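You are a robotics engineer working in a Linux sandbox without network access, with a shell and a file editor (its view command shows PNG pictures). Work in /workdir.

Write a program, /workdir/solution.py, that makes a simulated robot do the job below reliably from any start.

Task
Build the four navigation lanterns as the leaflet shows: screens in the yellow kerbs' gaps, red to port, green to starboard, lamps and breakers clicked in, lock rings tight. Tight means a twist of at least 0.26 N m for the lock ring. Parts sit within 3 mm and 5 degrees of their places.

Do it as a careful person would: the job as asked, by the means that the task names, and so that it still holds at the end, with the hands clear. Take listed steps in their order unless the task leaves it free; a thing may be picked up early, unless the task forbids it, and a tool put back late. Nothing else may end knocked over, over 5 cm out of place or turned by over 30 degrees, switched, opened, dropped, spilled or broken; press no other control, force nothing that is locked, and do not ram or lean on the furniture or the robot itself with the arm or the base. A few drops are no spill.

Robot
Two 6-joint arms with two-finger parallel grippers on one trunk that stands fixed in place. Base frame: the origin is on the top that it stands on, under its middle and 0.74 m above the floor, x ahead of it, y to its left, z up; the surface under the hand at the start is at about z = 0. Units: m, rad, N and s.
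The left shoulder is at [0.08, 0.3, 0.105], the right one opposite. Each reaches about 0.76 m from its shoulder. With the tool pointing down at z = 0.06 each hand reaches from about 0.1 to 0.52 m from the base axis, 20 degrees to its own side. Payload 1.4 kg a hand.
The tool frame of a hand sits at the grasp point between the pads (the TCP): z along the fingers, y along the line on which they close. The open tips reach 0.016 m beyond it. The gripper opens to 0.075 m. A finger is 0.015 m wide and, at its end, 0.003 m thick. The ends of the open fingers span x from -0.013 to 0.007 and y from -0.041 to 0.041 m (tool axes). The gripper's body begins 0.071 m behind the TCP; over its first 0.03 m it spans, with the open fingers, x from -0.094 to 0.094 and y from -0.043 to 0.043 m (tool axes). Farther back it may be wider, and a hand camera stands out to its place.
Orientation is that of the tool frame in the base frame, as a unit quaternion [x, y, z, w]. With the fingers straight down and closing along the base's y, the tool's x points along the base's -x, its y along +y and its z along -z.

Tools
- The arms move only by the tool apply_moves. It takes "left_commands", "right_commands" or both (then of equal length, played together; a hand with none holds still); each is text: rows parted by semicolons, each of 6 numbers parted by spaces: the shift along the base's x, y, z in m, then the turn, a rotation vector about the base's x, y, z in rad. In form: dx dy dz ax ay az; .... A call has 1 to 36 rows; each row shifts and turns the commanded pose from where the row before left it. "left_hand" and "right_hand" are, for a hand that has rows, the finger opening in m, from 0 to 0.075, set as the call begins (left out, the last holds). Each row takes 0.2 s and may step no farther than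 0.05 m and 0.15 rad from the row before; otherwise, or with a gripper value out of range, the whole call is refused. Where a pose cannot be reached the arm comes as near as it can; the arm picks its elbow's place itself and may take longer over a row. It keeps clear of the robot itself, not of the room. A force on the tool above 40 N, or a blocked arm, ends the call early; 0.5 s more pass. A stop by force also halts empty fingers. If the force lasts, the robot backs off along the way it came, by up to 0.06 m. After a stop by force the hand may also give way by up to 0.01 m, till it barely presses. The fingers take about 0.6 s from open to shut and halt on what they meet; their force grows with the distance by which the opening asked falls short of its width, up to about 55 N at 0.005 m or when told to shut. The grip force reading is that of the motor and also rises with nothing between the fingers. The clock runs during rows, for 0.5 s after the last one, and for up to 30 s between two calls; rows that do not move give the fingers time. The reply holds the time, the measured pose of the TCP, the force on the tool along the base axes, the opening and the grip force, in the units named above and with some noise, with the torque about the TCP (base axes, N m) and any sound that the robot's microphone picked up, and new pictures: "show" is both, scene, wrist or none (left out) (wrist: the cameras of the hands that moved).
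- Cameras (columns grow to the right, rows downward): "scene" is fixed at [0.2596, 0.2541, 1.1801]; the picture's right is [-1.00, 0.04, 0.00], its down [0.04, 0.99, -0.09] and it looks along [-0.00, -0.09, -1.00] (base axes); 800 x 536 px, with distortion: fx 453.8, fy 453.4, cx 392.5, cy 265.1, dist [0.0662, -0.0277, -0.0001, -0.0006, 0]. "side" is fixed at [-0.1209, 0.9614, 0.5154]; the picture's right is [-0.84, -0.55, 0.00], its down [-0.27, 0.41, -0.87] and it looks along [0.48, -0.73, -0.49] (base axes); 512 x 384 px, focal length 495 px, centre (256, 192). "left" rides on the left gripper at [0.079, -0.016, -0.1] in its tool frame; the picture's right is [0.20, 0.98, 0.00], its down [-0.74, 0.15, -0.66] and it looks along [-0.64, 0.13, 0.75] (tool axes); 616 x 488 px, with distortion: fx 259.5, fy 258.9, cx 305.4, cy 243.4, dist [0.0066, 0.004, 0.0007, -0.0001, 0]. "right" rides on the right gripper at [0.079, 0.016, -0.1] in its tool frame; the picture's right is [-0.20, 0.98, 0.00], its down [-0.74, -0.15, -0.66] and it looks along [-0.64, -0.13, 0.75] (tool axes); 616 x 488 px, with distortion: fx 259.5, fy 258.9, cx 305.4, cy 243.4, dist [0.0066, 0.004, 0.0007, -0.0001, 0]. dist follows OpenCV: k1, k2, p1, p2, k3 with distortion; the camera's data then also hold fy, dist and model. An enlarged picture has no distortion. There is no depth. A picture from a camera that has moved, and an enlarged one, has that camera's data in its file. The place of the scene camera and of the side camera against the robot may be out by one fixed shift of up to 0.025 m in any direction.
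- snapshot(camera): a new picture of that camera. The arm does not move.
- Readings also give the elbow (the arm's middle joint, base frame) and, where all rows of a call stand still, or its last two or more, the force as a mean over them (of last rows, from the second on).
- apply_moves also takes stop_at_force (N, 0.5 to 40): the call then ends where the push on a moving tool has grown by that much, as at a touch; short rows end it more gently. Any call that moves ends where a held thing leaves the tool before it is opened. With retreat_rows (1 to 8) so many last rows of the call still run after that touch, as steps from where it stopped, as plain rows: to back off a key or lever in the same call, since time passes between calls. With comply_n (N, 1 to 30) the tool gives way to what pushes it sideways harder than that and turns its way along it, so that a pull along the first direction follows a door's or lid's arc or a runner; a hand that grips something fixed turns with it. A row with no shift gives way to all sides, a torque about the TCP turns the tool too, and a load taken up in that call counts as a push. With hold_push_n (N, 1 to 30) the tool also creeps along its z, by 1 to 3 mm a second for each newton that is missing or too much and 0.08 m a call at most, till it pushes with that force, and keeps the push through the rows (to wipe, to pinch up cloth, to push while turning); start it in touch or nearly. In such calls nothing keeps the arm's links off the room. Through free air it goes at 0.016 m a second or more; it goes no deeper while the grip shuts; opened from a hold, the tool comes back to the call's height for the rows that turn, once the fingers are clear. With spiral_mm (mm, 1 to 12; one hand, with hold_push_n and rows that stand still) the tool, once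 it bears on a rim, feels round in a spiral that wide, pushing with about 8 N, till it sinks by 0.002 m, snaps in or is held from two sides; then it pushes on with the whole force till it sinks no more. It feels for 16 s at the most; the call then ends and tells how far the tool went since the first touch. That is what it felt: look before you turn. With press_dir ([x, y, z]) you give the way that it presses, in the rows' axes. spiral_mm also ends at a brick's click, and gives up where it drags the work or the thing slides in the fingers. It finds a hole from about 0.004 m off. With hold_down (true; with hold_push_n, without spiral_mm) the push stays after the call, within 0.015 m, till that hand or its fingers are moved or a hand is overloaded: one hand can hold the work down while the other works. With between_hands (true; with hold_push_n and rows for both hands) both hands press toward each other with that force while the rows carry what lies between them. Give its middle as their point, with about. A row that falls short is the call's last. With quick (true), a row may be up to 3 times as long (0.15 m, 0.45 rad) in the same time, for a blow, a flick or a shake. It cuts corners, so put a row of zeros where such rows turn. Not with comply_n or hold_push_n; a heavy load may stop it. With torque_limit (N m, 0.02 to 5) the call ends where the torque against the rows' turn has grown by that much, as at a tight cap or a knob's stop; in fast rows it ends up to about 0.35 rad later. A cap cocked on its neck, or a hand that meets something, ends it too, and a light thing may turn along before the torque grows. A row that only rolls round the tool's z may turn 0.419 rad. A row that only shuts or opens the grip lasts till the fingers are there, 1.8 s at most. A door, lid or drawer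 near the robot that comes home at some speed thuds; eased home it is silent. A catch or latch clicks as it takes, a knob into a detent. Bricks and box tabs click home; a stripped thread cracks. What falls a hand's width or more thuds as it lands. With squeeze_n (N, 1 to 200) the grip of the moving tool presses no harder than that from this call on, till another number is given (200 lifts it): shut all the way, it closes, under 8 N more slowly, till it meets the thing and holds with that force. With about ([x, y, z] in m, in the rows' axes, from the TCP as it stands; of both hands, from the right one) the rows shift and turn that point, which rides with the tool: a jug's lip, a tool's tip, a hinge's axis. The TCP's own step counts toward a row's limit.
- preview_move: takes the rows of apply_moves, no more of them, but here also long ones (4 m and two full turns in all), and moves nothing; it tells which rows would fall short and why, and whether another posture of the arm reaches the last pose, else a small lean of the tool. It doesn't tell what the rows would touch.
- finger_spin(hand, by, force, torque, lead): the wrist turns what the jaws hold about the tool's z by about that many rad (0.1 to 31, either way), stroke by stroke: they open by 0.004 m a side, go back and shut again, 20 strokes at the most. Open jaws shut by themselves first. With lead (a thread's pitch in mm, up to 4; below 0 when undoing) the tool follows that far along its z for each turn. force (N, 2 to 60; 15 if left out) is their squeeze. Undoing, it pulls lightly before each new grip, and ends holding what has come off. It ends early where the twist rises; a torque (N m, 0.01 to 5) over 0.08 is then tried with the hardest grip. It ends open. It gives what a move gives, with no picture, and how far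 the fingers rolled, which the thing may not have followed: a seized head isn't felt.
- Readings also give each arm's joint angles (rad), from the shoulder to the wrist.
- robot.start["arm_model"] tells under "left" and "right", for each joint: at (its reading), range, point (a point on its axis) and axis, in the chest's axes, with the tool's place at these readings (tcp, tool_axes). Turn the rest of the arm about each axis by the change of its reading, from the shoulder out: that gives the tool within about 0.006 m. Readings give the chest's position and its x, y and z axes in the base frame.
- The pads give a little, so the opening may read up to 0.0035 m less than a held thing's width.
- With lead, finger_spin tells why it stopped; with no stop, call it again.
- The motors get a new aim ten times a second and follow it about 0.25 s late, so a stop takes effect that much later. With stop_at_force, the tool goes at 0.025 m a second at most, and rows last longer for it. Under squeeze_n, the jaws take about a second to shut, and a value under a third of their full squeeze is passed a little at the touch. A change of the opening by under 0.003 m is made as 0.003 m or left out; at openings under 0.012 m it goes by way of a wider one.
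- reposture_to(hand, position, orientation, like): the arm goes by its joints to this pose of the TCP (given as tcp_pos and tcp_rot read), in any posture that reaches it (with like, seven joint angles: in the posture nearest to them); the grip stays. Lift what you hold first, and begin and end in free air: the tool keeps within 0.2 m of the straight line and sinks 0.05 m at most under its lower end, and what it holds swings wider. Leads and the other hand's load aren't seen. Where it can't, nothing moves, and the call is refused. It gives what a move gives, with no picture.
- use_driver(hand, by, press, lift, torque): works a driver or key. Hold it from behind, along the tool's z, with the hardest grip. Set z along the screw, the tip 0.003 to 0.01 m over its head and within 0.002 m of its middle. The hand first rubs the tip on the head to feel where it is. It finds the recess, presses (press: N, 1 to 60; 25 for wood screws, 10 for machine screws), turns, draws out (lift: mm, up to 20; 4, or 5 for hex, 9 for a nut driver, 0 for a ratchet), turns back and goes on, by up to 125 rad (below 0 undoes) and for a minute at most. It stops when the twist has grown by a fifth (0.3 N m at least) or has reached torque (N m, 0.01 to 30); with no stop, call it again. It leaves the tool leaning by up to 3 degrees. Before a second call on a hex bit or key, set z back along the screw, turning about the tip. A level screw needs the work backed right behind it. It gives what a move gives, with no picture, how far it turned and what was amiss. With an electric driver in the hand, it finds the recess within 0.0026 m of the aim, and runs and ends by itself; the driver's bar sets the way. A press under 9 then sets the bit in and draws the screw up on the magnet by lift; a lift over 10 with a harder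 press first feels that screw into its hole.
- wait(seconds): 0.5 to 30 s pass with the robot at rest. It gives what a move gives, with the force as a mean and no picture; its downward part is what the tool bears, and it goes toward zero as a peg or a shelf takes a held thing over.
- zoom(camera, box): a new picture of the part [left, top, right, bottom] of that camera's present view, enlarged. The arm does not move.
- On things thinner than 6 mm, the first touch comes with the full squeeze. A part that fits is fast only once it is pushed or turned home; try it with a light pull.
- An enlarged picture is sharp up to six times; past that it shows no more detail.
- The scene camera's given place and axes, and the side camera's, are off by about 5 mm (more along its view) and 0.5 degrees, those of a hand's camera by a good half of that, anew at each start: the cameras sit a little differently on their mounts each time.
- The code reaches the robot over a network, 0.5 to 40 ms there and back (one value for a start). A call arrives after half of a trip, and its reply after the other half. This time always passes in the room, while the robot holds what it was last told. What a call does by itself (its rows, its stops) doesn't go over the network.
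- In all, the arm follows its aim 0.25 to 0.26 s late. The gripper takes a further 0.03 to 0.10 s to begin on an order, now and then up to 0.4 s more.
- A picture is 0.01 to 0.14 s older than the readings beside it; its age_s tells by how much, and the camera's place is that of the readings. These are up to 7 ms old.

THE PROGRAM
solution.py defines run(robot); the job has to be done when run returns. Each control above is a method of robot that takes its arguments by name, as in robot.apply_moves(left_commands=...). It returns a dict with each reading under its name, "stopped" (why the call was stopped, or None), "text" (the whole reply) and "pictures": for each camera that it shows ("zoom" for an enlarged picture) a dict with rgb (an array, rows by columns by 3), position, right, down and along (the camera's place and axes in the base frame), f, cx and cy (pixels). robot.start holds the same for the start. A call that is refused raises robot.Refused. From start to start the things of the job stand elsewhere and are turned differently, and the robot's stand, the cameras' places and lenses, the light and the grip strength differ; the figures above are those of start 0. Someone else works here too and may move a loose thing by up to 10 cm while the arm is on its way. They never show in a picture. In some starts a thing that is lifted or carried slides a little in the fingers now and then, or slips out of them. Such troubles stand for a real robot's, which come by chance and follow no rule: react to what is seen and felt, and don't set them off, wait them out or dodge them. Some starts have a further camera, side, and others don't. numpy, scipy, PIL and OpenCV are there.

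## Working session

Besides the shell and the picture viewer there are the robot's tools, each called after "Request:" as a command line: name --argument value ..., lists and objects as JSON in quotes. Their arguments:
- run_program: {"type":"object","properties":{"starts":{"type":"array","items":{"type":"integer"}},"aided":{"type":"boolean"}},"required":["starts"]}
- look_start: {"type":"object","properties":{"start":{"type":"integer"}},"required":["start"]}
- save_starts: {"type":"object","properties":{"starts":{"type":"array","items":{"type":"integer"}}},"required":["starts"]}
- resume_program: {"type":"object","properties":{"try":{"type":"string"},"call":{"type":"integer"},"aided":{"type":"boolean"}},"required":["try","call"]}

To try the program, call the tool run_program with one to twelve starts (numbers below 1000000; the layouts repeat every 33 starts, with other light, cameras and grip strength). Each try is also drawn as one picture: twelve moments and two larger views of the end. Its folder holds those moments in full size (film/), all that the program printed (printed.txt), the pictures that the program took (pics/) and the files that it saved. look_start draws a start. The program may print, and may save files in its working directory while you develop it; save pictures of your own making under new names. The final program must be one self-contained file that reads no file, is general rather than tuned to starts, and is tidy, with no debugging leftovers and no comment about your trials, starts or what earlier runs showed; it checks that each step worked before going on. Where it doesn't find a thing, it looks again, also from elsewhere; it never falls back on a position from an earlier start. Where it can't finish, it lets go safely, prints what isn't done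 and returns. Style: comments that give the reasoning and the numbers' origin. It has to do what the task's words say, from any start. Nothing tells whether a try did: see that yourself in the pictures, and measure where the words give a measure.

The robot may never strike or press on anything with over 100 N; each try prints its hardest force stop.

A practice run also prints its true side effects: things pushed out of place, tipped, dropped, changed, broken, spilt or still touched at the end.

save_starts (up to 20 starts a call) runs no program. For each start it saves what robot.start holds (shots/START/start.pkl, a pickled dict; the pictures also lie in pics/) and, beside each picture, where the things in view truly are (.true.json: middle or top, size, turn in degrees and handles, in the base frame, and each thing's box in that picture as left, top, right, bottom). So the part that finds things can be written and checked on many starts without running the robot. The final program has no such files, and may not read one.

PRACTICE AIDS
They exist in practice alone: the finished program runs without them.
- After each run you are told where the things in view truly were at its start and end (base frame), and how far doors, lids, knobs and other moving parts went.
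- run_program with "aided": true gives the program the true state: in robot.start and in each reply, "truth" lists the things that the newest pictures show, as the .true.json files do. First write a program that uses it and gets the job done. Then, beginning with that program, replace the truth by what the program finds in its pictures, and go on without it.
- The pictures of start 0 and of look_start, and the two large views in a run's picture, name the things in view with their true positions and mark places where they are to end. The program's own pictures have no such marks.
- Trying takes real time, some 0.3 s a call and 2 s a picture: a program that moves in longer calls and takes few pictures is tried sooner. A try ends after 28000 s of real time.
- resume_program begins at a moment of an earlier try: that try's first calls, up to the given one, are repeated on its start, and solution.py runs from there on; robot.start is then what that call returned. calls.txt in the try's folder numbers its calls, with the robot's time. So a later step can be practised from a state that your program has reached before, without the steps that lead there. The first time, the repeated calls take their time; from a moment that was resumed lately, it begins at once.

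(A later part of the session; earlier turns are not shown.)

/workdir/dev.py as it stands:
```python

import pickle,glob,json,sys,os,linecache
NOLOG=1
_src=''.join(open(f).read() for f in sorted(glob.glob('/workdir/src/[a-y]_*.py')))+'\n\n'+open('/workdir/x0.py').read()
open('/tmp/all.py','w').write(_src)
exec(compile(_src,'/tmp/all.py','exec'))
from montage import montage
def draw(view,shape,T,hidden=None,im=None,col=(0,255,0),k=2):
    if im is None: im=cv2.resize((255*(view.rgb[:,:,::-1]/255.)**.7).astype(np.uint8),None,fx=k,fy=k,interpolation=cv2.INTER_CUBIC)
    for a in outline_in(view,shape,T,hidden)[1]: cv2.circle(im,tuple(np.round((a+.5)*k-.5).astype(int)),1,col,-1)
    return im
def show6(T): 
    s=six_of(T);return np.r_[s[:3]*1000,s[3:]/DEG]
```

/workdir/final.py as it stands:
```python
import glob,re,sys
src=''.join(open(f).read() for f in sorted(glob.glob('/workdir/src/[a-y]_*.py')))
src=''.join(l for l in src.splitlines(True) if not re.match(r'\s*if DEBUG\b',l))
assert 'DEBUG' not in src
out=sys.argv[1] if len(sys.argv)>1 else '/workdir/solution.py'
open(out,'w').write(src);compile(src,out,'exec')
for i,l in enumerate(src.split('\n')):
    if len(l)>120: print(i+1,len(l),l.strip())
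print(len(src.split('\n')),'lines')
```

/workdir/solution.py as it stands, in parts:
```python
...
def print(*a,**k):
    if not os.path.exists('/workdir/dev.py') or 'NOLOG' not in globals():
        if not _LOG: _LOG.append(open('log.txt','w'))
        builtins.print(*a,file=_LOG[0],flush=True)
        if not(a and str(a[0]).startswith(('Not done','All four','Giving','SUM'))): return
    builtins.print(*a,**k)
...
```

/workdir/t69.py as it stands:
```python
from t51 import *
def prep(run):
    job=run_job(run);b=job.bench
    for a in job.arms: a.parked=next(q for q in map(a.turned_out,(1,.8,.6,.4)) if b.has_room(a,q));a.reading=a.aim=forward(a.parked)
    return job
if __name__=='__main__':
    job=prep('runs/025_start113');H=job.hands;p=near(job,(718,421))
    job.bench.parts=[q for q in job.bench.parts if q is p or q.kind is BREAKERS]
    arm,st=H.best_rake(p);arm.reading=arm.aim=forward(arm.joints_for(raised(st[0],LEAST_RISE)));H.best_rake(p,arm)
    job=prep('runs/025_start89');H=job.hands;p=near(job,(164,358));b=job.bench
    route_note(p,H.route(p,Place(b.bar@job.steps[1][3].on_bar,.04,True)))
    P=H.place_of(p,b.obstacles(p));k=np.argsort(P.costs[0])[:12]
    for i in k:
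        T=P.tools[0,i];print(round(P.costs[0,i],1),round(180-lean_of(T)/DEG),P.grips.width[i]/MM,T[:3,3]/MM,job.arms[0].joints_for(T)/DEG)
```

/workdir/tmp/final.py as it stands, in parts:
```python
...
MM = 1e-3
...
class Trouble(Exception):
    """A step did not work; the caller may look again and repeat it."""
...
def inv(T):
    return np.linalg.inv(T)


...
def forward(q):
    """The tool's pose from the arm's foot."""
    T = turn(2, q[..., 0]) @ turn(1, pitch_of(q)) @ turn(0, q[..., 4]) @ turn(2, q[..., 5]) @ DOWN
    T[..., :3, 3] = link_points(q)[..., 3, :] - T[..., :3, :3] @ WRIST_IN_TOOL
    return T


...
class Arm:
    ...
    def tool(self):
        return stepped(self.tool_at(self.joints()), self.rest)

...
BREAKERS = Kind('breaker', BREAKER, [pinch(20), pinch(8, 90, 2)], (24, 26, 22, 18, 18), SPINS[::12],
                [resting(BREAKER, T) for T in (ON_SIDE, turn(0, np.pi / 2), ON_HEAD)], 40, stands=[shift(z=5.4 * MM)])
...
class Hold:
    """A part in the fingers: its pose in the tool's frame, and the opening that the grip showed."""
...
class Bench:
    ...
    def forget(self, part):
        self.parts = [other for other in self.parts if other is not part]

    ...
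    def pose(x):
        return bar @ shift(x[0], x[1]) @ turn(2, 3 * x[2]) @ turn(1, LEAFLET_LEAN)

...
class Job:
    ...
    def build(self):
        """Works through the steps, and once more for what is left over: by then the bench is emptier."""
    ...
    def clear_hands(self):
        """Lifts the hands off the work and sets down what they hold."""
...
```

```bash
cd /workdir && cat > t71.py <<'E'
from t69 import *
job=prep('runs/026_start122');H=job.hands;b=job.bench
for a in job.arms:
    def send(postures,pause=0,opening=None,a=a,**k):
        P=np.reshape(postures,(-1,6))
        if len(P):
            a.aim=forward(P[-1]);old=a.reading;a.reading=a.aim
            if a.tool()[2,3]<.03: a.reading=old
    a.send=send
    job.rig.readings[a.side+'_gripper_width']=.02
a=job.arms[1];p=[p for p in b.parts if p.kind is BREAKERS][0];b.forget(p)
a.held=Hold(p,inv(BREAKERS.grips.pose[0]),.02);a.opening=0
def fail(arm): raise Trouble('no')
H.put_aside=fail
print(a.tool()[:3,3]/MM);job.clear_hands();print(a.held,a.opening,a.tool()[:3,3]/MM,len(b.parts))
n=[0]
def search(c): n[0]+=1
job.survey.search=search;job.bring=lambda seat:fail(0) if seat is job.seats[6] else setattr(seat,'part',p);job.click=job.screw=lambda s:None
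job.rig.readings['clock']=0
import io,contextlib
with contextlib.redirect_stdout(io.StringIO()): job.build()
print(n,[str(s) for s in job.seats if not s.done])
E
timeout 200 python t71.py 2>&1 | tail; cp -r src src_027; python final.py; sed -n '/^def run/,$p' solution.py; grep -n "traceback\|time\.\|pickle\|open(" solution.py
```

```text
[ 245.4 -381.9  142.5]
no
no
no
None 0.034 [ 245.4 -381.9   71.5] 19
[6] ['stern medium screen', 'stern lens', 'stern lock ring']
2606 lines
def run(robot):
    job = Job(robot)
    try:
        job.prepare()
        job.build()
    except (Trouble, ValueError) as trouble:
        print(f'Giving up: {trouble}')
    if job.bench.bar is not None:
        job.leave()
    undone = [str(seat) for seat in job.seats if not seat.done]
    print(f'Not done: {", ".join(undone)}.' if undone else 'All four lanterns are built.')
```

Request:
run_program --starts '[200,201,202,203,204,205,206,207,208,209,210,211]'

```text
start 200: the program ran to its end; ended at 2112 s after 1437 calls; force stops 0; side effects: none; picture: runs/027_start200/film.png
truly, at the start (base frame, m): wide light screen middle [0.321, 0.63, 0.018], turned -87.0 degrees; red lantern lens middle [0.146, 0.232, 0.025], turned 37.0 degrees; narrow light screen middle [0.362, 0.767, 0.018], turned -66.0 degrees; clear lantern lens middle [0.428, 0.195, 0.025], turned -47.0 degrees; medium light screen middle [0.125, 0.444, 0.018], turned 124.0 degrees; clear lantern lens middle [0.393, -0.078, 0.025], turned 48.0 degrees; wide light screen middle [0.121, 0.642, 0.018], turned -143.0 degrees; green lantern lens middle [0.222, -0.273, 0.025], turned -167.0 degrees; lantern lamp middle [0.441, 0.426, 0.009], turned 28.0 degrees; lock ring middle [0.435, 0.346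, 0.007], turned -1.0 degrees; three amp blade breaker middle [0.186, -0.022, 0.022], turned -73.0 degrees; lantern lamp middle [0.167, 0.385, 0.009], turned 8.0 degrees; lock ring middle [0.378, 0.511, 0.007], turned 19.0 degrees; ten amp blade breaker middle [0.159, 0.064, 0.022], turned -73.0 degrees; lantern lamp middle [0.403, 0.642, 0.009], turned 28.0 degrees; lock ring middle [0.531, 0.718, 0.007], turned 83.0 degrees
truly, at the end (base frame, m): wide light screen middle [0.333, 0.382, 0.054], turned -124.0 degrees; red lantern lens middle [0.334, 0.385, 0.061], turned 167.0 degrees; narrow light screen middle [0.323, 0.295, 0.054], turned 180.0 degrees; clear lantern lens middle [0.334, 0.295, 0.061], turned -47.0 degrees; medium light screen middle [0.339, 0.204, 0.054], turned 0.0 degrees; clear lantern lens middle [0.334, 0.205, 0.061], turned -54.0 degrees; wide light screen middle [0.333, 0.118, 0.054], turned 124.0 degrees; green lantern lens middle [0.334, 0.115, 0.061], turned -178.0 degrees; lantern lamp middle [0.334, 0.295, 0.047], turned 113.0 degrees; lock ring middle [0.334, 0.295, 0.036], turned 65.0 degrees; three amp blade breaker middle [0.278, 0.115, 0.039], turned -90.0 degrees; lantern lamp middle [0.334, 0.205, 0.047], turned 82.0 degrees; lock ring middle [0.334, 0.385, 0.036], turned -7.0 degrees; ten amp blade breaker middle [0.278, 0.295, 0.039], turned -90.0 degrees; lantern lamp middle [0.334, 0.385, 0.047], turned 100.0 degrees; lock ring middle [0.334, 0.115, 0.036], turned 71.0 degrees
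starboard lamp: the left arm has no free way there
starboard lamp: the left arm has no free way there
masthead narrow screen: the fingers came down on something at the blue narrow screen
All four lanterns are built.

start 201: the program ran to its end; ended at 2735 s after 1874 calls; force stops 0; side effects: none; picture: runs/027_start201/film.png
truly, at the start (base frame, m): wide light screen middle [0.452, -0.075, 0.018], turned 1.0 degrees; red lantern lens middle [0.461, -0.497, 0.025], turned -156.0 degrees; narrow light screen middle [0.077, -0.121, 0.018], turned -145.0 degrees; clear lantern lens middle [0.166, -0.645, 0.025], turned -12.0 degrees; medium light screen middle [0.226, 0.376, 0.018], turned -71.0 degrees; clear lantern lens middle [0.363, -0.421, 0.025], turned 123.0 degrees; wide light screen middle [0.447, 0.123, 0.018], turned 52.0 degrees; green lantern lens middle [0.446, -0.209, 0.025], turned 145.0 degrees; lantern lamp middle [0.41, 0.37, 0.009], turned 26.0 degrees; lock ring middle [0.147, -0.121, 0.007], turned -165.0 degrees; three amp blade breaker middle [0.278, -0.499, 0.022], turned -78.0 degrees; lantern lamp middle [0.11, 0.18, 0.009], turned -180.0 degrees; lock ring middle [0.559, 0.284, 0.007], turned 147.0 degrees; ten amp blade breaker middle [0.259, -0.411, 0.022], turned -78.0 degrees; lantern lamp middle [0.397, -0.047, 0.009], turned 149.0 degrees; lock ring middle [0.362, 0.151, 0.007], turned -17.0 degrees
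truly, at the end (base frame, m): wide light screen middle [0.332, -0.283, 0.054], turned 123.0 degrees; red lantern lens middle [0.335, -0.015, 0.061], turned -70.0 degrees; narrow light screen middle [0.324, -0.105, 0.054], turned -180.0 degrees; clear lantern lens middle [0.334, -0.196, 0.061], turned 63.0 degrees; medium light screen middle [0.34, -0.196, 0.054], turned 0.0 degrees; clear lantern lens middle [0.334, -0.105, 0.061], turned 140.0 degrees; green lantern lens middle [0.334, -0.285, 0.061], turned 163.0 degrees; lantern lamp middle [0.334, -0.015, 0.047], turned 57.0 degrees; lock ring middle [0.334, -0.105, 0.036], turned -143.0 degrees; three amp blade breaker middle [0.278, -0.285, 0.039], turned -91.0 degrees; lantern lamp middle [0.334, -0.285, 0.047], turned 127.0 degrees; lock ring middle [0.334, -0.285, 0.036], turned 78.0 degrees; ten amp blade breaker middle [0.278, -0.105, 0.039], turned -91.0 degrees; lantern lamp middle [0.334, -0.105, 0.047], turned 82.0 degrees; lock ring middle [0.334, -0.015, 0.036], turned -56.0 degrees; five amp blade breaker middle [0.278, -0.195, 0.039], turned -91.0 degrees
starboard lamp: no arm can bring the part there
All four lanterns are built.

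start 202: the program ran to its end; ended at 2040 s after 1349 calls; force stops 0; side effects: none; picture: runs/027_start202/film.png
truly, at the start (base frame, m): wide light screen middle [0.393, 0.252, 0.018], turned 147.0 degrees; red lantern lens middle [0.179, -0.216, 0.025], turned 43.0 degrees; narrow light screen middle [0.34, 0.299, 0.018], turned -153.0 degrees; clear lantern lens middle [0.512, -0.505, 0.025], turned 65.0 degrees; medium light screen middle [0.427, 0.384, 0.018], turned -171.0 degrees; clear lantern lens middle [0.419, -0.52, 0.025], turned -176.0 degrees; wide light screen middle [0.456, 0.192, 0.018], turned 160.0 degrees; green lantern lens middle [0.404, -0.422, 0.025], turned -42.0 degrees; lantern lamp middle [0.339, 0.217, 0.009], turned -87.0 degrees; lock ring middle [0.428, 0.09, 0.007], turned -3.0 degrees; three amp blade breaker middle [0.23, -0.462, 0.022], turned -99.0 degrees; lantern lamp middle [0.165, 0.111, 0.009], turned 81.0 degrees; lock ring middle [0.434, -0.03, 0.007], turned 170.0 degrees; ten amp blade breaker middle [0.243, -0.373, 0.022], turned -99.0 degrees; lantern lamp middle [0.083, -0.143, 0.009], turned 121.0 degrees; lock ring middle [0.325, 0.131, 0.007], turned 110.0 degrees
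truly, at the end (base frame, m): wide light screen middle [0.332, -0.018, 0.054], turned -124.0 degrees; red lantern lens middle [0.334, -0.015, 0.061], turned 99.0 degrees; narrow light screen middle [0.323, -0.105, 0.054], turned -178.0 degrees; clear lantern lens middle [0.334, -0.195, 0.061], turned 65.0 degrees; medium light screen middle [0.341, -0.196, 0.054], turned 0.0 degrees; clear lantern lens middle [0.335, -0.105, 0.061], turned -161.0 degrees; wide light screen middle [0.333, -0.283, 0.054], turned 124.0 degrees; green lantern lens middle [0.335, -0.285, 0.061], turned 6.0 degrees; lantern lamp middle [0.334, -0.195, 0.047], turned 114.0 degrees; lock ring middle [0.334, -0.285, 0.036], turned 90.0 degrees; three amp blade breaker middle [0.278, -0.015, 0.039], turned -89.0 degrees; lantern lamp middle [0.334, -0.015, 0.047], turned 121.0 degrees; lock ring middle [0.334, -0.105, 0.036], turned 132.0 degrees; ten amp blade breaker middle [0.278, -0.105, 0.039], turned -90.0 degrees; lantern lamp middle [0.334, -0.285, 0.047], turned 158.0 degrees; lock ring middle [0.334, -0.015, 0.036], turned -49.0 degrees
All four lanterns are built.

start 203: the program ran to its end; ended at 1991 s after 1366 calls; force stops 0; side effects: none; picture: runs/027_start203/film.png
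truly, at the start (base frame, m): wide light screen middle [0.499, 0.288, 0.018], turned -44.0 degrees; red lantern lens middle [0.321, -0.543, 0.025], turned 13.0 degrees; narrow light screen middle [0.466, -0.036, 0.018], turned -75.0 degrees; clear lantern lens middle [0.429, -0.35, 0.025], turned -12.0 degrees; medium light screen middle [0.417, -0.214, 0.018], turned 134.0 degrees; clear lantern lens middle [0.208, -0.673, 0.025], turned -20.0 degrees; wide light screen middle [0.139, 0.198, 0.018], turned -117.0 degrees; green lantern lens middle [0.437, -0.624, 0.025], turned 61.0 degrees; lantern lamp middle [0.404, -0.039, 0.009], turned -180.0 degrees; lock ring middle [0.187, -0.085, 0.007], turned -138.0 degrees; three amp blade breaker middle [0.159, -0.468, 0.022], turned -105.0 degrees; lantern lamp middle [0.09, -0.053, 0.009], turned 16.0 degrees; lock ring middle [0.426, 0.052, 0.007], turned -143.0 degrees; ten amp blade breaker middle [0.181, -0.381, 0.022], turned -105.0 degrees; lantern lamp middle [0.39, -0.098, 0.009], turned -114.0 degrees; lock ring middle [0.291, 0.227, 0.007], turned 39.0 degrees
truly, at the end (base frame, m): wide light screen middle [0.332, -0.119, 0.054], turned -124.0 degrees; red lantern lens middle [0.334, -0.116, 0.061], turned 114.0 degrees; narrow light screen middle [0.323, -0.206, 0.054], turned -180.0 degrees; clear lantern lens middle [0.334, -0.205, 0.061], turned 47.0 degrees; medium light screen middle [0.34, -0.295, 0.054], turned 0.0 degrees; clear lantern lens middle [0.334, -0.295, 0.061], turned 54.0 degrees; wide light screen middle [0.332, -0.382, 0.054], turned 124.0 degrees; green lantern lens middle [0.334, -0.385, 0.061], turned 136.0 degrees; lantern lamp middle [0.334, -0.295, 0.047], turned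 35.0 degrees; lock ring middle [0.334, -0.115, 0.036], turned 179.0 degrees; three amp blade breaker middle [0.278, -0.115, 0.039], turned -90.0 degrees; lantern lamp middle [0.334, -0.205, 0.047], turned 38.0 degrees; lock ring middle [0.334, -0.205, 0.036], turned 162.0 degrees; ten amp blade breaker middle [0.278, -0.205, 0.039], turned 90.0 degrees; lantern lamp middle [0.334, -0.115, 0.047], turned 58.0 degrees; lock ring middle [0.334, -0.385, 0.036], turned -112.0 degrees
All four lanterns are built.

start 204: the program ran to its end; ended at 2104 s after 1370 calls; force stops 0; side effects: none; picture: runs/027_start204/film.png
truly, at the start (base frame, m): wide light screen middle [0.117, 0.128, 0.018], turned -111.0 degrees; red lantern lens middle [0.08, -0.544, 0.025], turned 73.0 degrees; narrow light screen middle [0.363, 0.087, 0.018], turned 84.0 degrees; clear lantern lens middle [0.464, -0.609, 0.025], turned 113.0 degrees; medium light screen middle [0.208, 0.336, 0.018], turned -64.0 degrees; clear lantern lens middle [0.513, -0.522, 0.025], turned 75.0 degrees; wide light screen middle [0.303, 0.177, 0.018], turned 29.0 degrees; green lantern lens middle [0.136, -0.151, 0.025], turned 56.0 degrees; lantern lamp middle [0.267, 0.412, 0.009], turned -35.0 degrees; lock ring middle [0.437, 0.181, 0.007], turned 136.0 degrees; three amp blade breaker middle [0.307, -0.547, 0.022], turned -112.0 degrees; lantern lamp middle [0.288, 0.257, 0.009], turned 112.0 degrees; lock ring middle [0.102, 0.044, 0.007], turned 8.0 degrees; ten amp blade breaker middle [0.34, -0.464, 0.022], turned -112.0 degrees; lantern lamp middle [0.557, 0.337, 0.009], turned 75.0 degrees; lock ring middle [0.442, 0.274, 0.007], turned -104.0 degrees
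truly, at the end (base frame, m): wide light screen middle [0.332, -0.019, 0.054], turned -125.0 degrees; red lantern lens middle [0.334, -0.015, 0.061], turned -144.0 degrees; narrow light screen middle [0.323, -0.105, 0.054], turned -180.0 degrees; clear lantern lens middle [0.334, -0.195, 0.061], turned 142.0 degrees; medium light screen middle [0.34, -0.194, 0.054], turned -2.0 degrees; clear lantern lens middle [0.334, -0.106, 0.061], turned 106.0 degrees; wide light screen middle [0.332, -0.282, 0.054], turned 123.0 degrees; green lantern lens middle [0.334, -0.285, 0.061], turned 44.0 degrees; lantern lamp middle [0.334, -0.015, 0.047], turned 75.0 degrees; lock ring middle [0.334, -0.105, 0.036], turned 65.0 degrees; three amp blade breaker middle [0.278, -0.285, 0.039], turned -92.0 degrees; lantern lamp middle [0.334, -0.195, 0.047], turned -89.0 degrees; lock ring middle [0.334, -0.015, 0.036], turned 44.0 degrees; ten amp blade breaker middle [0.278, -0.105, 0.039], turned -90.0 degrees; lantern lamp middle [0.334, -0.105, 0.047], turned -170.0 degrees; lock ring middle [0.334, -0.285, 0.036], turned 111.0 degrees
All four lanterns are built.

start 205: the program ran to its end; ended at 2183 s after 1419 calls; force stops 0; side effects: none; picture: runs/027_start205/film.png
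truly, at the start (base frame, m): wide light screen middle [0.115, 0.082, 0.018], turned -56.0 degrees; red lantern lens middle [0.359, -0.774, 0.025], turned -111.0 degrees; narrow light screen middle [0.315, 0.111, 0.018], turned 9.0 degrees; clear lantern lens middle [0.088, -0.482, 0.025], turned -131.0 degrees; medium light screen middle [0.128, -0.113, 0.018], turned 179.0 degrees; clear lantern lens middle [0.4, -0.523, 0.025], turned 80.0 degrees; wide light screen middle [0.22, 0.223, 0.018], turned -19.0 degrees; green lantern lens middle [0.456, -0.298, 0.025], turned 113.0 degrees; lantern lamp middle [0.367, -0.05, 0.009], turned -34.0 degrees; lock ring middle [0.373, 0.117, 0.007], turned 86.0 degrees; three amp blade breaker middle [0.243, -0.606, 0.022], turned -77.0 degrees; lantern lamp middle [0.449, -0.029, 0.009], turned -149.0 degrees; lock ring middle [0.298, 0.253, 0.007], turned 57.0 degrees; ten amp blade breaker middle [0.223, -0.518, 0.022], turned -77.0 degrees; lantern lamp middle [0.18, -0.139, 0.009], turned 26.0 degrees; lock ring middle [0.462, 0.215, 0.007], turned -84.0 degrees
truly, at the end (base frame, m): wide light screen middle [0.332, -0.118, 0.054], turned -123.0 degrees; red lantern lens middle [0.334, -0.116, 0.061], turned -146.0 degrees; narrow light screen middle [0.324, -0.205, 0.054], turned -180.0 degrees; clear lantern lens middle [0.334, -0.295, 0.061], turned -41.0 degrees; medium light screen middle [0.339, -0.296, 0.054], turned 0.0 degrees; clear lantern lens middle [0.334, -0.205, 0.061], turned 127.0 degrees; wide light screen middle [0.332, -0.382, 0.054], turned 124.0 degrees; green lantern lens middle [0.334, -0.385, 0.061], turned 55.0 degrees; lantern lamp middle [0.334, -0.205, 0.047], turned 126.0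 degrees; lock ring middle [0.334, -0.115, 0.036], turned -120.0 degrees; three amp blade breaker middle [0.278, -0.385, 0.039], turned -90.0 degrees; lantern lamp middle [0.334, -0.385, 0.047], turned 97.0 degrees; lock ring middle [0.334, -0.295, 0.036], turned -89.0 degrees; ten amp blade breaker middle [0.278, -0.205, 0.039], turned -92.0 degrees; lantern lamp middle [0.334, -0.295, 0.047], turned -76.0 degrees; lock ring middle [0.334, -0.385, 0.036], turned -94.0 degrees
starboard lens: the green lens is not where it was
All four lanterns are built.

start 206: the program ran to its end; ended at 2006 s after 1322 calls; force stops 0; side effects: none; picture: runs/027_start206/film.png
truly, at the start (base frame, m): wide light screen middle [0.403, 0.407, 0.018], turned 92.0 degrees; red lantern lens middle [0.431, -0.278, 0.025], turned -59.0 degrees; narrow light screen middle [0.166, 0.295, 0.018], turned 154.0 degrees; clear lantern lens middle [0.173, -0.193, 0.025], turned 96.0 degrees; medium light screen middle [0.363, 0.506, 0.018], turned 95.0 degrees; clear lantern lens middle [0.129, -0.039, 0.025], turned -60.0 degrees; wide light screen middle [0.471, 0.064, 0.018], turned -117.0 degrees; green lantern lens middle [0.327, -0.306, 0.025], turned 151.0 degrees; lantern lamp middle [0.15, 0.223, 0.009], turned -123.0 degrees; lock ring middle [0.138, 0.141, 0.007], turned -48.0 degrees; three amp blade breaker middle [0.242, -0.302, 0.022], turned -90.0 degrees; lantern lamp middle [0.41, 0.315, 0.009], turned -45.0 degrees; lock ring middle [0.603, 0.301, 0.007], turned 86.0 degrees; ten amp blade breaker middle [0.242, -0.213, 0.022], turned -90.0 degrees; lantern lamp middle [0.401, 0.101, 0.009], turned 148.0 degrees; lock ring middle [0.495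, 0.588, 0.007], turned 90.0 degrees
truly, at the end (base frame, m): wide light screen middle [0.331, 0.182, 0.054], turned -124.0 degrees; red lantern lens middle [0.334, 0.185, 0.061], turned 11.0 degrees; narrow light screen middle [0.323, 0.094, 0.054], turned 180.0 degrees; clear lantern lens middle [0.334, 0.006, 0.061], turned 94.0 degrees; medium light screen middle [0.339, 0.006, 0.054], turned -1.0 degrees; clear lantern lens middle [0.334, 0.094, 0.061], turned 13.0 degrees; wide light screen middle [0.331, -0.081, 0.054], turned 124.0 degrees; green lantern lens middle [0.334, -0.084, 0.061], turned -176.0 degrees; lantern lamp middle [0.334, -0.085, 0.047], turned -172.0 degrees; lock ring middle [0.334, 0.005, 0.036], turned 127.0 degrees; three amp blade breaker middle [0.278, -0.085, 0.039], turned -90.0 degrees; lantern lamp middle [0.334, 0.005, 0.047], turned -155.0 degrees; lock ring middle [0.334, 0.185, 0.036], turned 46.0 degrees; ten amp blade breaker middle [0.278, 0.095, 0.039], turned -90.0 degrees; lantern lamp middle [0.334, 0.095, 0.047], turned -112.0 degrees; lock ring middle [0.334, -0.085, 0.036], turned -10.0 degrees
port lock ring: the black lock ring is not where it was
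All four lanterns are built.

start 207: the program ran to its end; ended at 2067 s after 1358 calls; force stops 0; side effects: none; picture: runs/027_start207/film.png
truly, at the start (base frame, m): wide light screen middle [0.153, 0.137, 0.018], turned -1.0 degrees; red lantern lens middle [0.441, -0.14, 0.025], turned 87.0 degrees; narrow light screen middle [0.303, 0.385, 0.018], turned -88.0 degrees; clear lantern lens middle [0.452, -0.038, 0.025], turned -113.0 degrees; medium light screen middle [0.084, 0.652, 0.018], turned 47.0 degrees; clear lantern lens middle [0.279, -0.373, 0.025], turned 27.0 degrees; wide light screen middle [0.386, 0.434, 0.018], turned 151.0 degrees; green lantern lens middle [0.041, -0.163, 0.025], turned 57.0 degrees; lantern lamp middle [0.453, 0.545, 0.009], turned -82.0 degrees; lock ring middle [0.463, 0.465, 0.007], turned -172.0 degrees; three amp blade breaker middle [0.277, -0.213, 0.022], turned -68.0 degrees; lantern lamp middle [0.414, 0.625, 0.009], turned -33.0 degrees; lock ring middle [0.374, 0.535, 0.007], turned 163.0 degrees; ten amp blade breaker middle [0.243, -0.13, 0.022], turned -68.0 degrees; lantern lamp middle [0.444, 0.689, 0.009], turned 145.0 degrees; lock ring middle [0.121, 0.438, 0.007], turned -77.0 degrees
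truly, at the end (base frame, m): wide light screen middle [0.332, 0.018, 0.054], turned 124.0 degrees; red lantern lens middle [0.334, 0.285, 0.061], turned 98.0 degrees; narrow light screen middle [0.323, 0.194, 0.054], turned -180.0 degrees; clear lantern lens middle [0.334, 0.195, 0.061], turned 81.0 degrees; medium light screen middle [0.338, 0.105, 0.054], turned 0.0 degrees; clear lantern lens middle [0.334, 0.106, 0.061], turned 131.0 degrees; wide light screen middle [0.333, 0.282, 0.054], turned -123.0 degrees; green lantern lens middle [0.334, 0.015, 0.061], turned 148.0 degrees; lantern lamp middle [0.334, 0.105, 0.047], turned 84.0 degrees; lock ring middle [0.334, 0.285, 0.036], turned 87.0 degrees; three amp blade breaker middle [0.278, 0.015, 0.039], turned -91.0 degrees; lantern lamp middle [0.334, 0.195, 0.047], turned -135.0 degrees; lock ring middle [0.334, 0.105, 0.036], turned 101.0 degrees; ten amp blade breaker middle [0.278, 0.195, 0.039], turned -91.0 degrees; lantern lamp middle [0.334, 0.015, 0.047], turned -33.0 degrees; lock ring middle [0.334, 0.015, 0.036], turned 31.0 degrees
port lamp: the white lamp is not where it was
All four lanterns are built.

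start 208: the program ran to its end; ended at 2225 s after 1450 calls; force stops 0; side effects: none; picture: runs/027_start208/film.png
truly, at the start (base frame, m): wide light screen middle [0.151, -0.2, 0.018], turned 61.0 degrees; red lantern lens middle [0.392, -0.49, 0.025], turned 54.0 degrees; narrow light screen middle [0.145, -0.121, 0.018], turned 93.0 degrees; clear lantern lens middle [0.451, -0.31, 0.025], turned 66.0 degrees; medium light screen middle [0.281, 0.295, 0.018], turned 85.0 degrees; clear lantern lens middle [0.522, -0.56, 0.025], turned 105.0 degrees; wide light screen middle [0.458, 0.061, 0.018], turned -133.0 degrees; green lantern lens middle [0.444, -0.627, 0.025], turned -66.0 degrees; lantern lamp middle [0.3, 0.204, 0.009], turned 131.0 degrees; lock ring middle [0.459, -0.141, 0.007], turned -43.0 degrees; three amp blade breaker middle [0.249, -0.618, 0.022], turned -112.0 degrees; lantern lamp middle [0.338, 0.028, 0.009], turned -10.0 degrees; lock ring middle [0.493, -0.013, 0.007], turned 101.0 degrees; ten amp blade breaker middle [0.282, -0.535, 0.022], turned -112.0 degrees; lantern lamp middle [0.107, 0.162, 0.009], turned -56.0 degrees; lock ring middle [0.573, 0.144, 0.007], turned 145.0 degrees
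truly, at the end (base frame, m): red lantern lens middle [0.333, -0.115, 0.061], turned 142.0 degrees; clear lantern lens middle [0.334, -0.206, 0.061], turned 68.0 degrees; medium light screen middle [0.34, -0.296, 0.054], turned 0.0 degrees; clear lantern lens middle [0.334, -0.295, 0.061], turned 164.0 degrees; wide light screen middle [0.332, -0.383, 0.054], turned 124.0 degrees; green lantern lens middle [0.334, -0.386, 0.061], turned 13.0 degrees; lantern lamp middle [0.334, -0.295, 0.047], turned -1.0 degrees; lock ring middle [0.334, -0.115, 0.036], turned -118.0 degrees; three amp blade breaker middle [0.278, -0.385, 0.039], turned -92.0 degrees; lantern lamp middle [0.334, -0.115, 0.047], turned 49.0 degrees; lock ring middle [0.334, -0.295, 0.036], turned 45.0 degrees; ten amp blade breaker middle [0.278, -0.205, 0.039], turned -90.0 degrees; lantern lamp middle [0.334, -0.385, 0.047], turned 76.0 degrees; lock ring middle [0.334, -0.385, 0.036], turned -60.0 degrees; five amp blade breaker middle [0.278, -0.295, 0.039], turned -93.0 degrees; lantern lamp middle [0.334, -0.205, 0.047], turned 100.0 degrees
All four lanterns are built.

start 209: the program ran to its end; ended at 1921 s after 1271 calls; force stops 0; side effects: none; picture: runs/027_start209/film.png
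truly, at the start (base frame, m): wide light screen middle [0.425, 0.561, 0.018], turned -169.0 degrees; red lantern lens middle [0.123, 0.11, 0.025], turned 164.0 degrees; narrow light screen middle [0.007, 0.613, 0.018], turned 69.0 degrees; clear lantern lens middle [0.123, -0.016, 0.025], turned -64.0 degrees; medium light screen middle [0.082, 0.488, 0.018], turned -110.0 degrees; clear lantern lens middle [0.161, -0.112, 0.025], turned 2.0 degrees; wide light screen middle [0.451, 0.356, 0.018], turned 41.0 degrees; green lantern lens middle [0.447, 0.151, 0.025], turned -92.0 degrees; lantern lamp middle [0.119, 0.542, 0.009], turned -77.0 degrees; lock ring middle [0.167, 0.418, 0.007], turned -71.0 degrees; three amp blade breaker middle [0.3, -0.108, 0.022], turned -79.0 degrees; lantern lamp middle [0.382, 0.735, 0.009], turned 115.0 degrees; lock ring middle [0.432, 0.251, 0.007], turned -138.0 degrees; ten amp blade breaker middle [0.282, -0.02, 0.022], turned -79.0 degrees; lantern lamp middle [0.369, 0.512, 0.009], turned -126.0 degrees; lock ring middle [0.134, 0.766, 0.007], turned -177.0 degrees
truly, at the end (base frame, m): wide light screen middle [0.333, 0.117, 0.054], turned 124.0 degrees; red lantern lens middle [0.335, 0.385, 0.061], turned -155.0 degrees; narrow light screen middle [0.323, 0.294, 0.054], turned -179.0 degrees; clear lantern lens middle [0.335, 0.295, 0.061], turned -4.0 degrees; medium light screen middle [0.34, 0.205, 0.054], turned 0.0 degrees; clear lantern lens middle [0.334, 0.204, 0.061], turned 92.0 degrees; wide light screen middle [0.332, 0.381, 0.054], turned -124.0 degrees; green lantern lens middle [0.335, 0.115, 0.061], turned -104.0 degrees; lantern lamp middle [0.334, 0.295, 0.047], turned 115.0 degrees; lock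 ring middle [0.334, 0.385, 0.036], turned -82.0 degrees; three amp blade breaker middle [0.278, 0.115, 0.039], turned 90.0 degrees; lantern lamp middle [0.334, 0.385, 0.047], turned 119.0 degrees; lock ring middle [0.334, 0.295, 0.036], turned -108.0 degrees; ten amp blade breaker middle [0.278, 0.295, 0.039], turned -91.0 degrees; lantern lamp middle [0.334, 0.205, 0.047], turned 106.0 degrees; lock ring middle [0.334, 0.205, 0.036], turned -173.0 degrees
All four lanterns are built.

start 210: the program ran to its end; ended at 2206 s after 1411 calls; force stops 0; side effects: none; picture: runs/027_start210/film.png
truly, at the start (base frame, m): wide light screen middle [0.513, 0.631, 0.018], turned 109.0 degrees; red lantern lens middle [0.413, -0.117, 0.025], turned -132.0 degrees; narrow light screen middle [0.443, 0.307, 0.018], turned -167.0 degrees; clear lantern lens middle [0.182, 0.124, 0.025], turned -88.0 degrees; medium light screen middle [0.315, 0.701, 0.018], turned 162.0 degrees; clear lantern lens middle [0.11, 0.031, 0.025], turned -102.0 degrees; wide light screen middle [0.196, 0.333, 0.018], turned -110.0 degrees; green lantern lens middle [0.442, -0.022, 0.025], turned 32.0 degrees; lantern lamp middle [0.092, 0.459, 0.009], turned -101.0 degrees; lock ring middle [0.399, 0.546, 0.007], turned -106.0 degrees; three amp blade breaker middle [0.268, -0.202, 0.022], turned -123.0 degrees; lantern lamp middle [0.299, 0.564, 0.009], turned 119.0 degrees; lock ring middle [0.612, 0.437, 0.007], turned -63.0 degrees; ten amp blade breaker middle [0.317, -0.127, 0.022], turned -123.0 degrees; lantern lamp middle [0.201, 0.211, 0.009], turned 40.0 degrees; lock ring middle [0.49, 0.54, 0.007], turned -67.0 degrees
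truly, at the end (base frame, m): wide light screen middle [0.331, 0.017, 0.054], turned 124.0 degrees; red lantern lens middle [0.333, 0.285, 0.061], turned -135.0 degrees; narrow light screen middle [0.324, 0.194, 0.054], turned 180.0 degrees; clear lantern lens middle [0.334, 0.195, 0.061], turned -28.0 degrees; medium light screen middle [0.338, 0.105, 0.054], turned 0.0 degrees; clear lantern lens middle [0.334, 0.105, 0.061], turned -74.0 degrees; wide light screen middle [0.331, 0.282, 0.054], turned -122.0 degrees; green lantern lens middle [0.333, 0.015, 0.061], turned 36.0 degrees; lantern lamp middle [0.334, 0.195, 0.047], turned 74.0 degrees; lock ring middle [0.334, 0.285, 0.036], turned -157.0 degrees; three amp blade breaker middle [0.278, 0.015, 0.039], turned -91.0 degrees; lantern lamp middle [0.334, 0.285, 0.047], turned -82.0 degrees; lock ring middle [0.334, 0.015, 0.036], turned -1.0 degrees; ten amp blade breaker middle [0.278, 0.195, 0.039], turned -90.0 degrees; lantern lamp middle [0.334, 0.105, 0.047], turned -125.0 degrees; lock ring middle [0.334, 0.195, 0.036], turned -6.0 degrees
All four lanterns are built.

start 211: the program ran to its end; ended at 1603 s after 1096 calls; force stops 0; side effects: none; picture: runs/027_start211/film.png
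truly, at the start (base frame, m): wide light screen middle [0.406, 0.506, 0.018], turned 149.0 degrees; red lantern lens middle [0.478, 0.026, 0.025], turned -84.0 degrees; narrow light screen middle [0.29, 0.631, 0.018], turned 74.0 degrees; clear lantern lens middle [0.141, 0.044, 0.025], turned 29.0 degrees; medium light screen middle [0.47, 0.554, 0.018], turned 87.0 degrees; clear lantern lens middle [0.43, -0.121, 0.025], turned -2.0 degrees; wide light screen middle [0.378, 0.6, 0.018], turned 137.0 degrees; green lantern lens middle [0.548, -0.133, 0.025], turned -153.0 degrees; lantern lamp middle [0.308, 0.44, 0.009], turned 13.0 degrees; lock ring middle [0.091, 0.459, 0.007], turned -60.0 degrees; three amp blade breaker middle [0.15, -0.165, 0.022], turned -105.0 degrees; lantern lamp middle [0.355, 0.68, 0.009], turned 177.0 degrees; lock ring middle [0.469, 0.191, 0.007], turned -122.0 degrees; ten amp blade breaker middle [0.173, -0.078, 0.022], turned -105.0 degrees; lantern lamp middle [0.074, 0.589, 0.009], turned 82.0 degrees; lock ring middle [0.378, 0.392, 0.007], turned 142.0 degrees
truly, at the end (base frame, m): wide light screen middle [0.332, 0.282, 0.054], turned -124.0 degrees; red lantern lens middle [0.334, 0.284, 0.061], turned -104.0 degrees; narrow light screen middle [0.323, 0.194, 0.054], turned 178.0 degrees; clear lantern lens middle [0.334, 0.194, 0.061], turned 88.0 degrees; medium light screen middle [0.339, 0.105, 0.054], turned 0.0 degrees; clear lantern lens middle [0.334, 0.104, 0.061], turned 176.0 degrees; wide light screen middle [0.378, 0.6, 0.018], turned 137.0 degrees; green lantern lens middle [0.548, -0.133, 0.025], turned -153.0 degrees; lantern lamp middle [0.349, 0.495, 0.009], turned -23.0 degrees; lock ring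 middle [0.334, 0.105, 0.036], turned 77.0 degrees; three amp blade breaker middle [0.278, 0.015, 0.039], turned -91.0 degrees; lantern lamp middle [0.334, 0.105, 0.047], turned 34.0 degrees; lock ring middle [0.334, 0.195, 0.036], turned -59.0 degrees; ten amp blade breaker middle [0.278, 0.195, 0.039], turned -91.0 degrees; lantern lamp middle [0.334, 0.195, 0.047], turned 111.0 degrees; lock ring middle [0.334, 0.285, 0.036], turned 132.0 degrees
starboard lamp: no arm can bring the part there
starboard lamp: no arm can bring the part there
starboard lamp: no arm can bring the part there
starboard lamp: no arm can bring the part there
starboard lamp: no arm can bring the part there
starboard lamp: no arm can bring the part there
starboard lamp: no arm can bring the part there
starboard lamp: no arm can bring the part there
starboard lamp: no arm can bring the part there
starboard lamp: no arm can bring the part there
starboard lamp: no arm can bring the part there
starboard lamp: no arm can bring the part there
Not done: starboard lamp, starboard wide screen, starboard lens, starboard lock ring.
```

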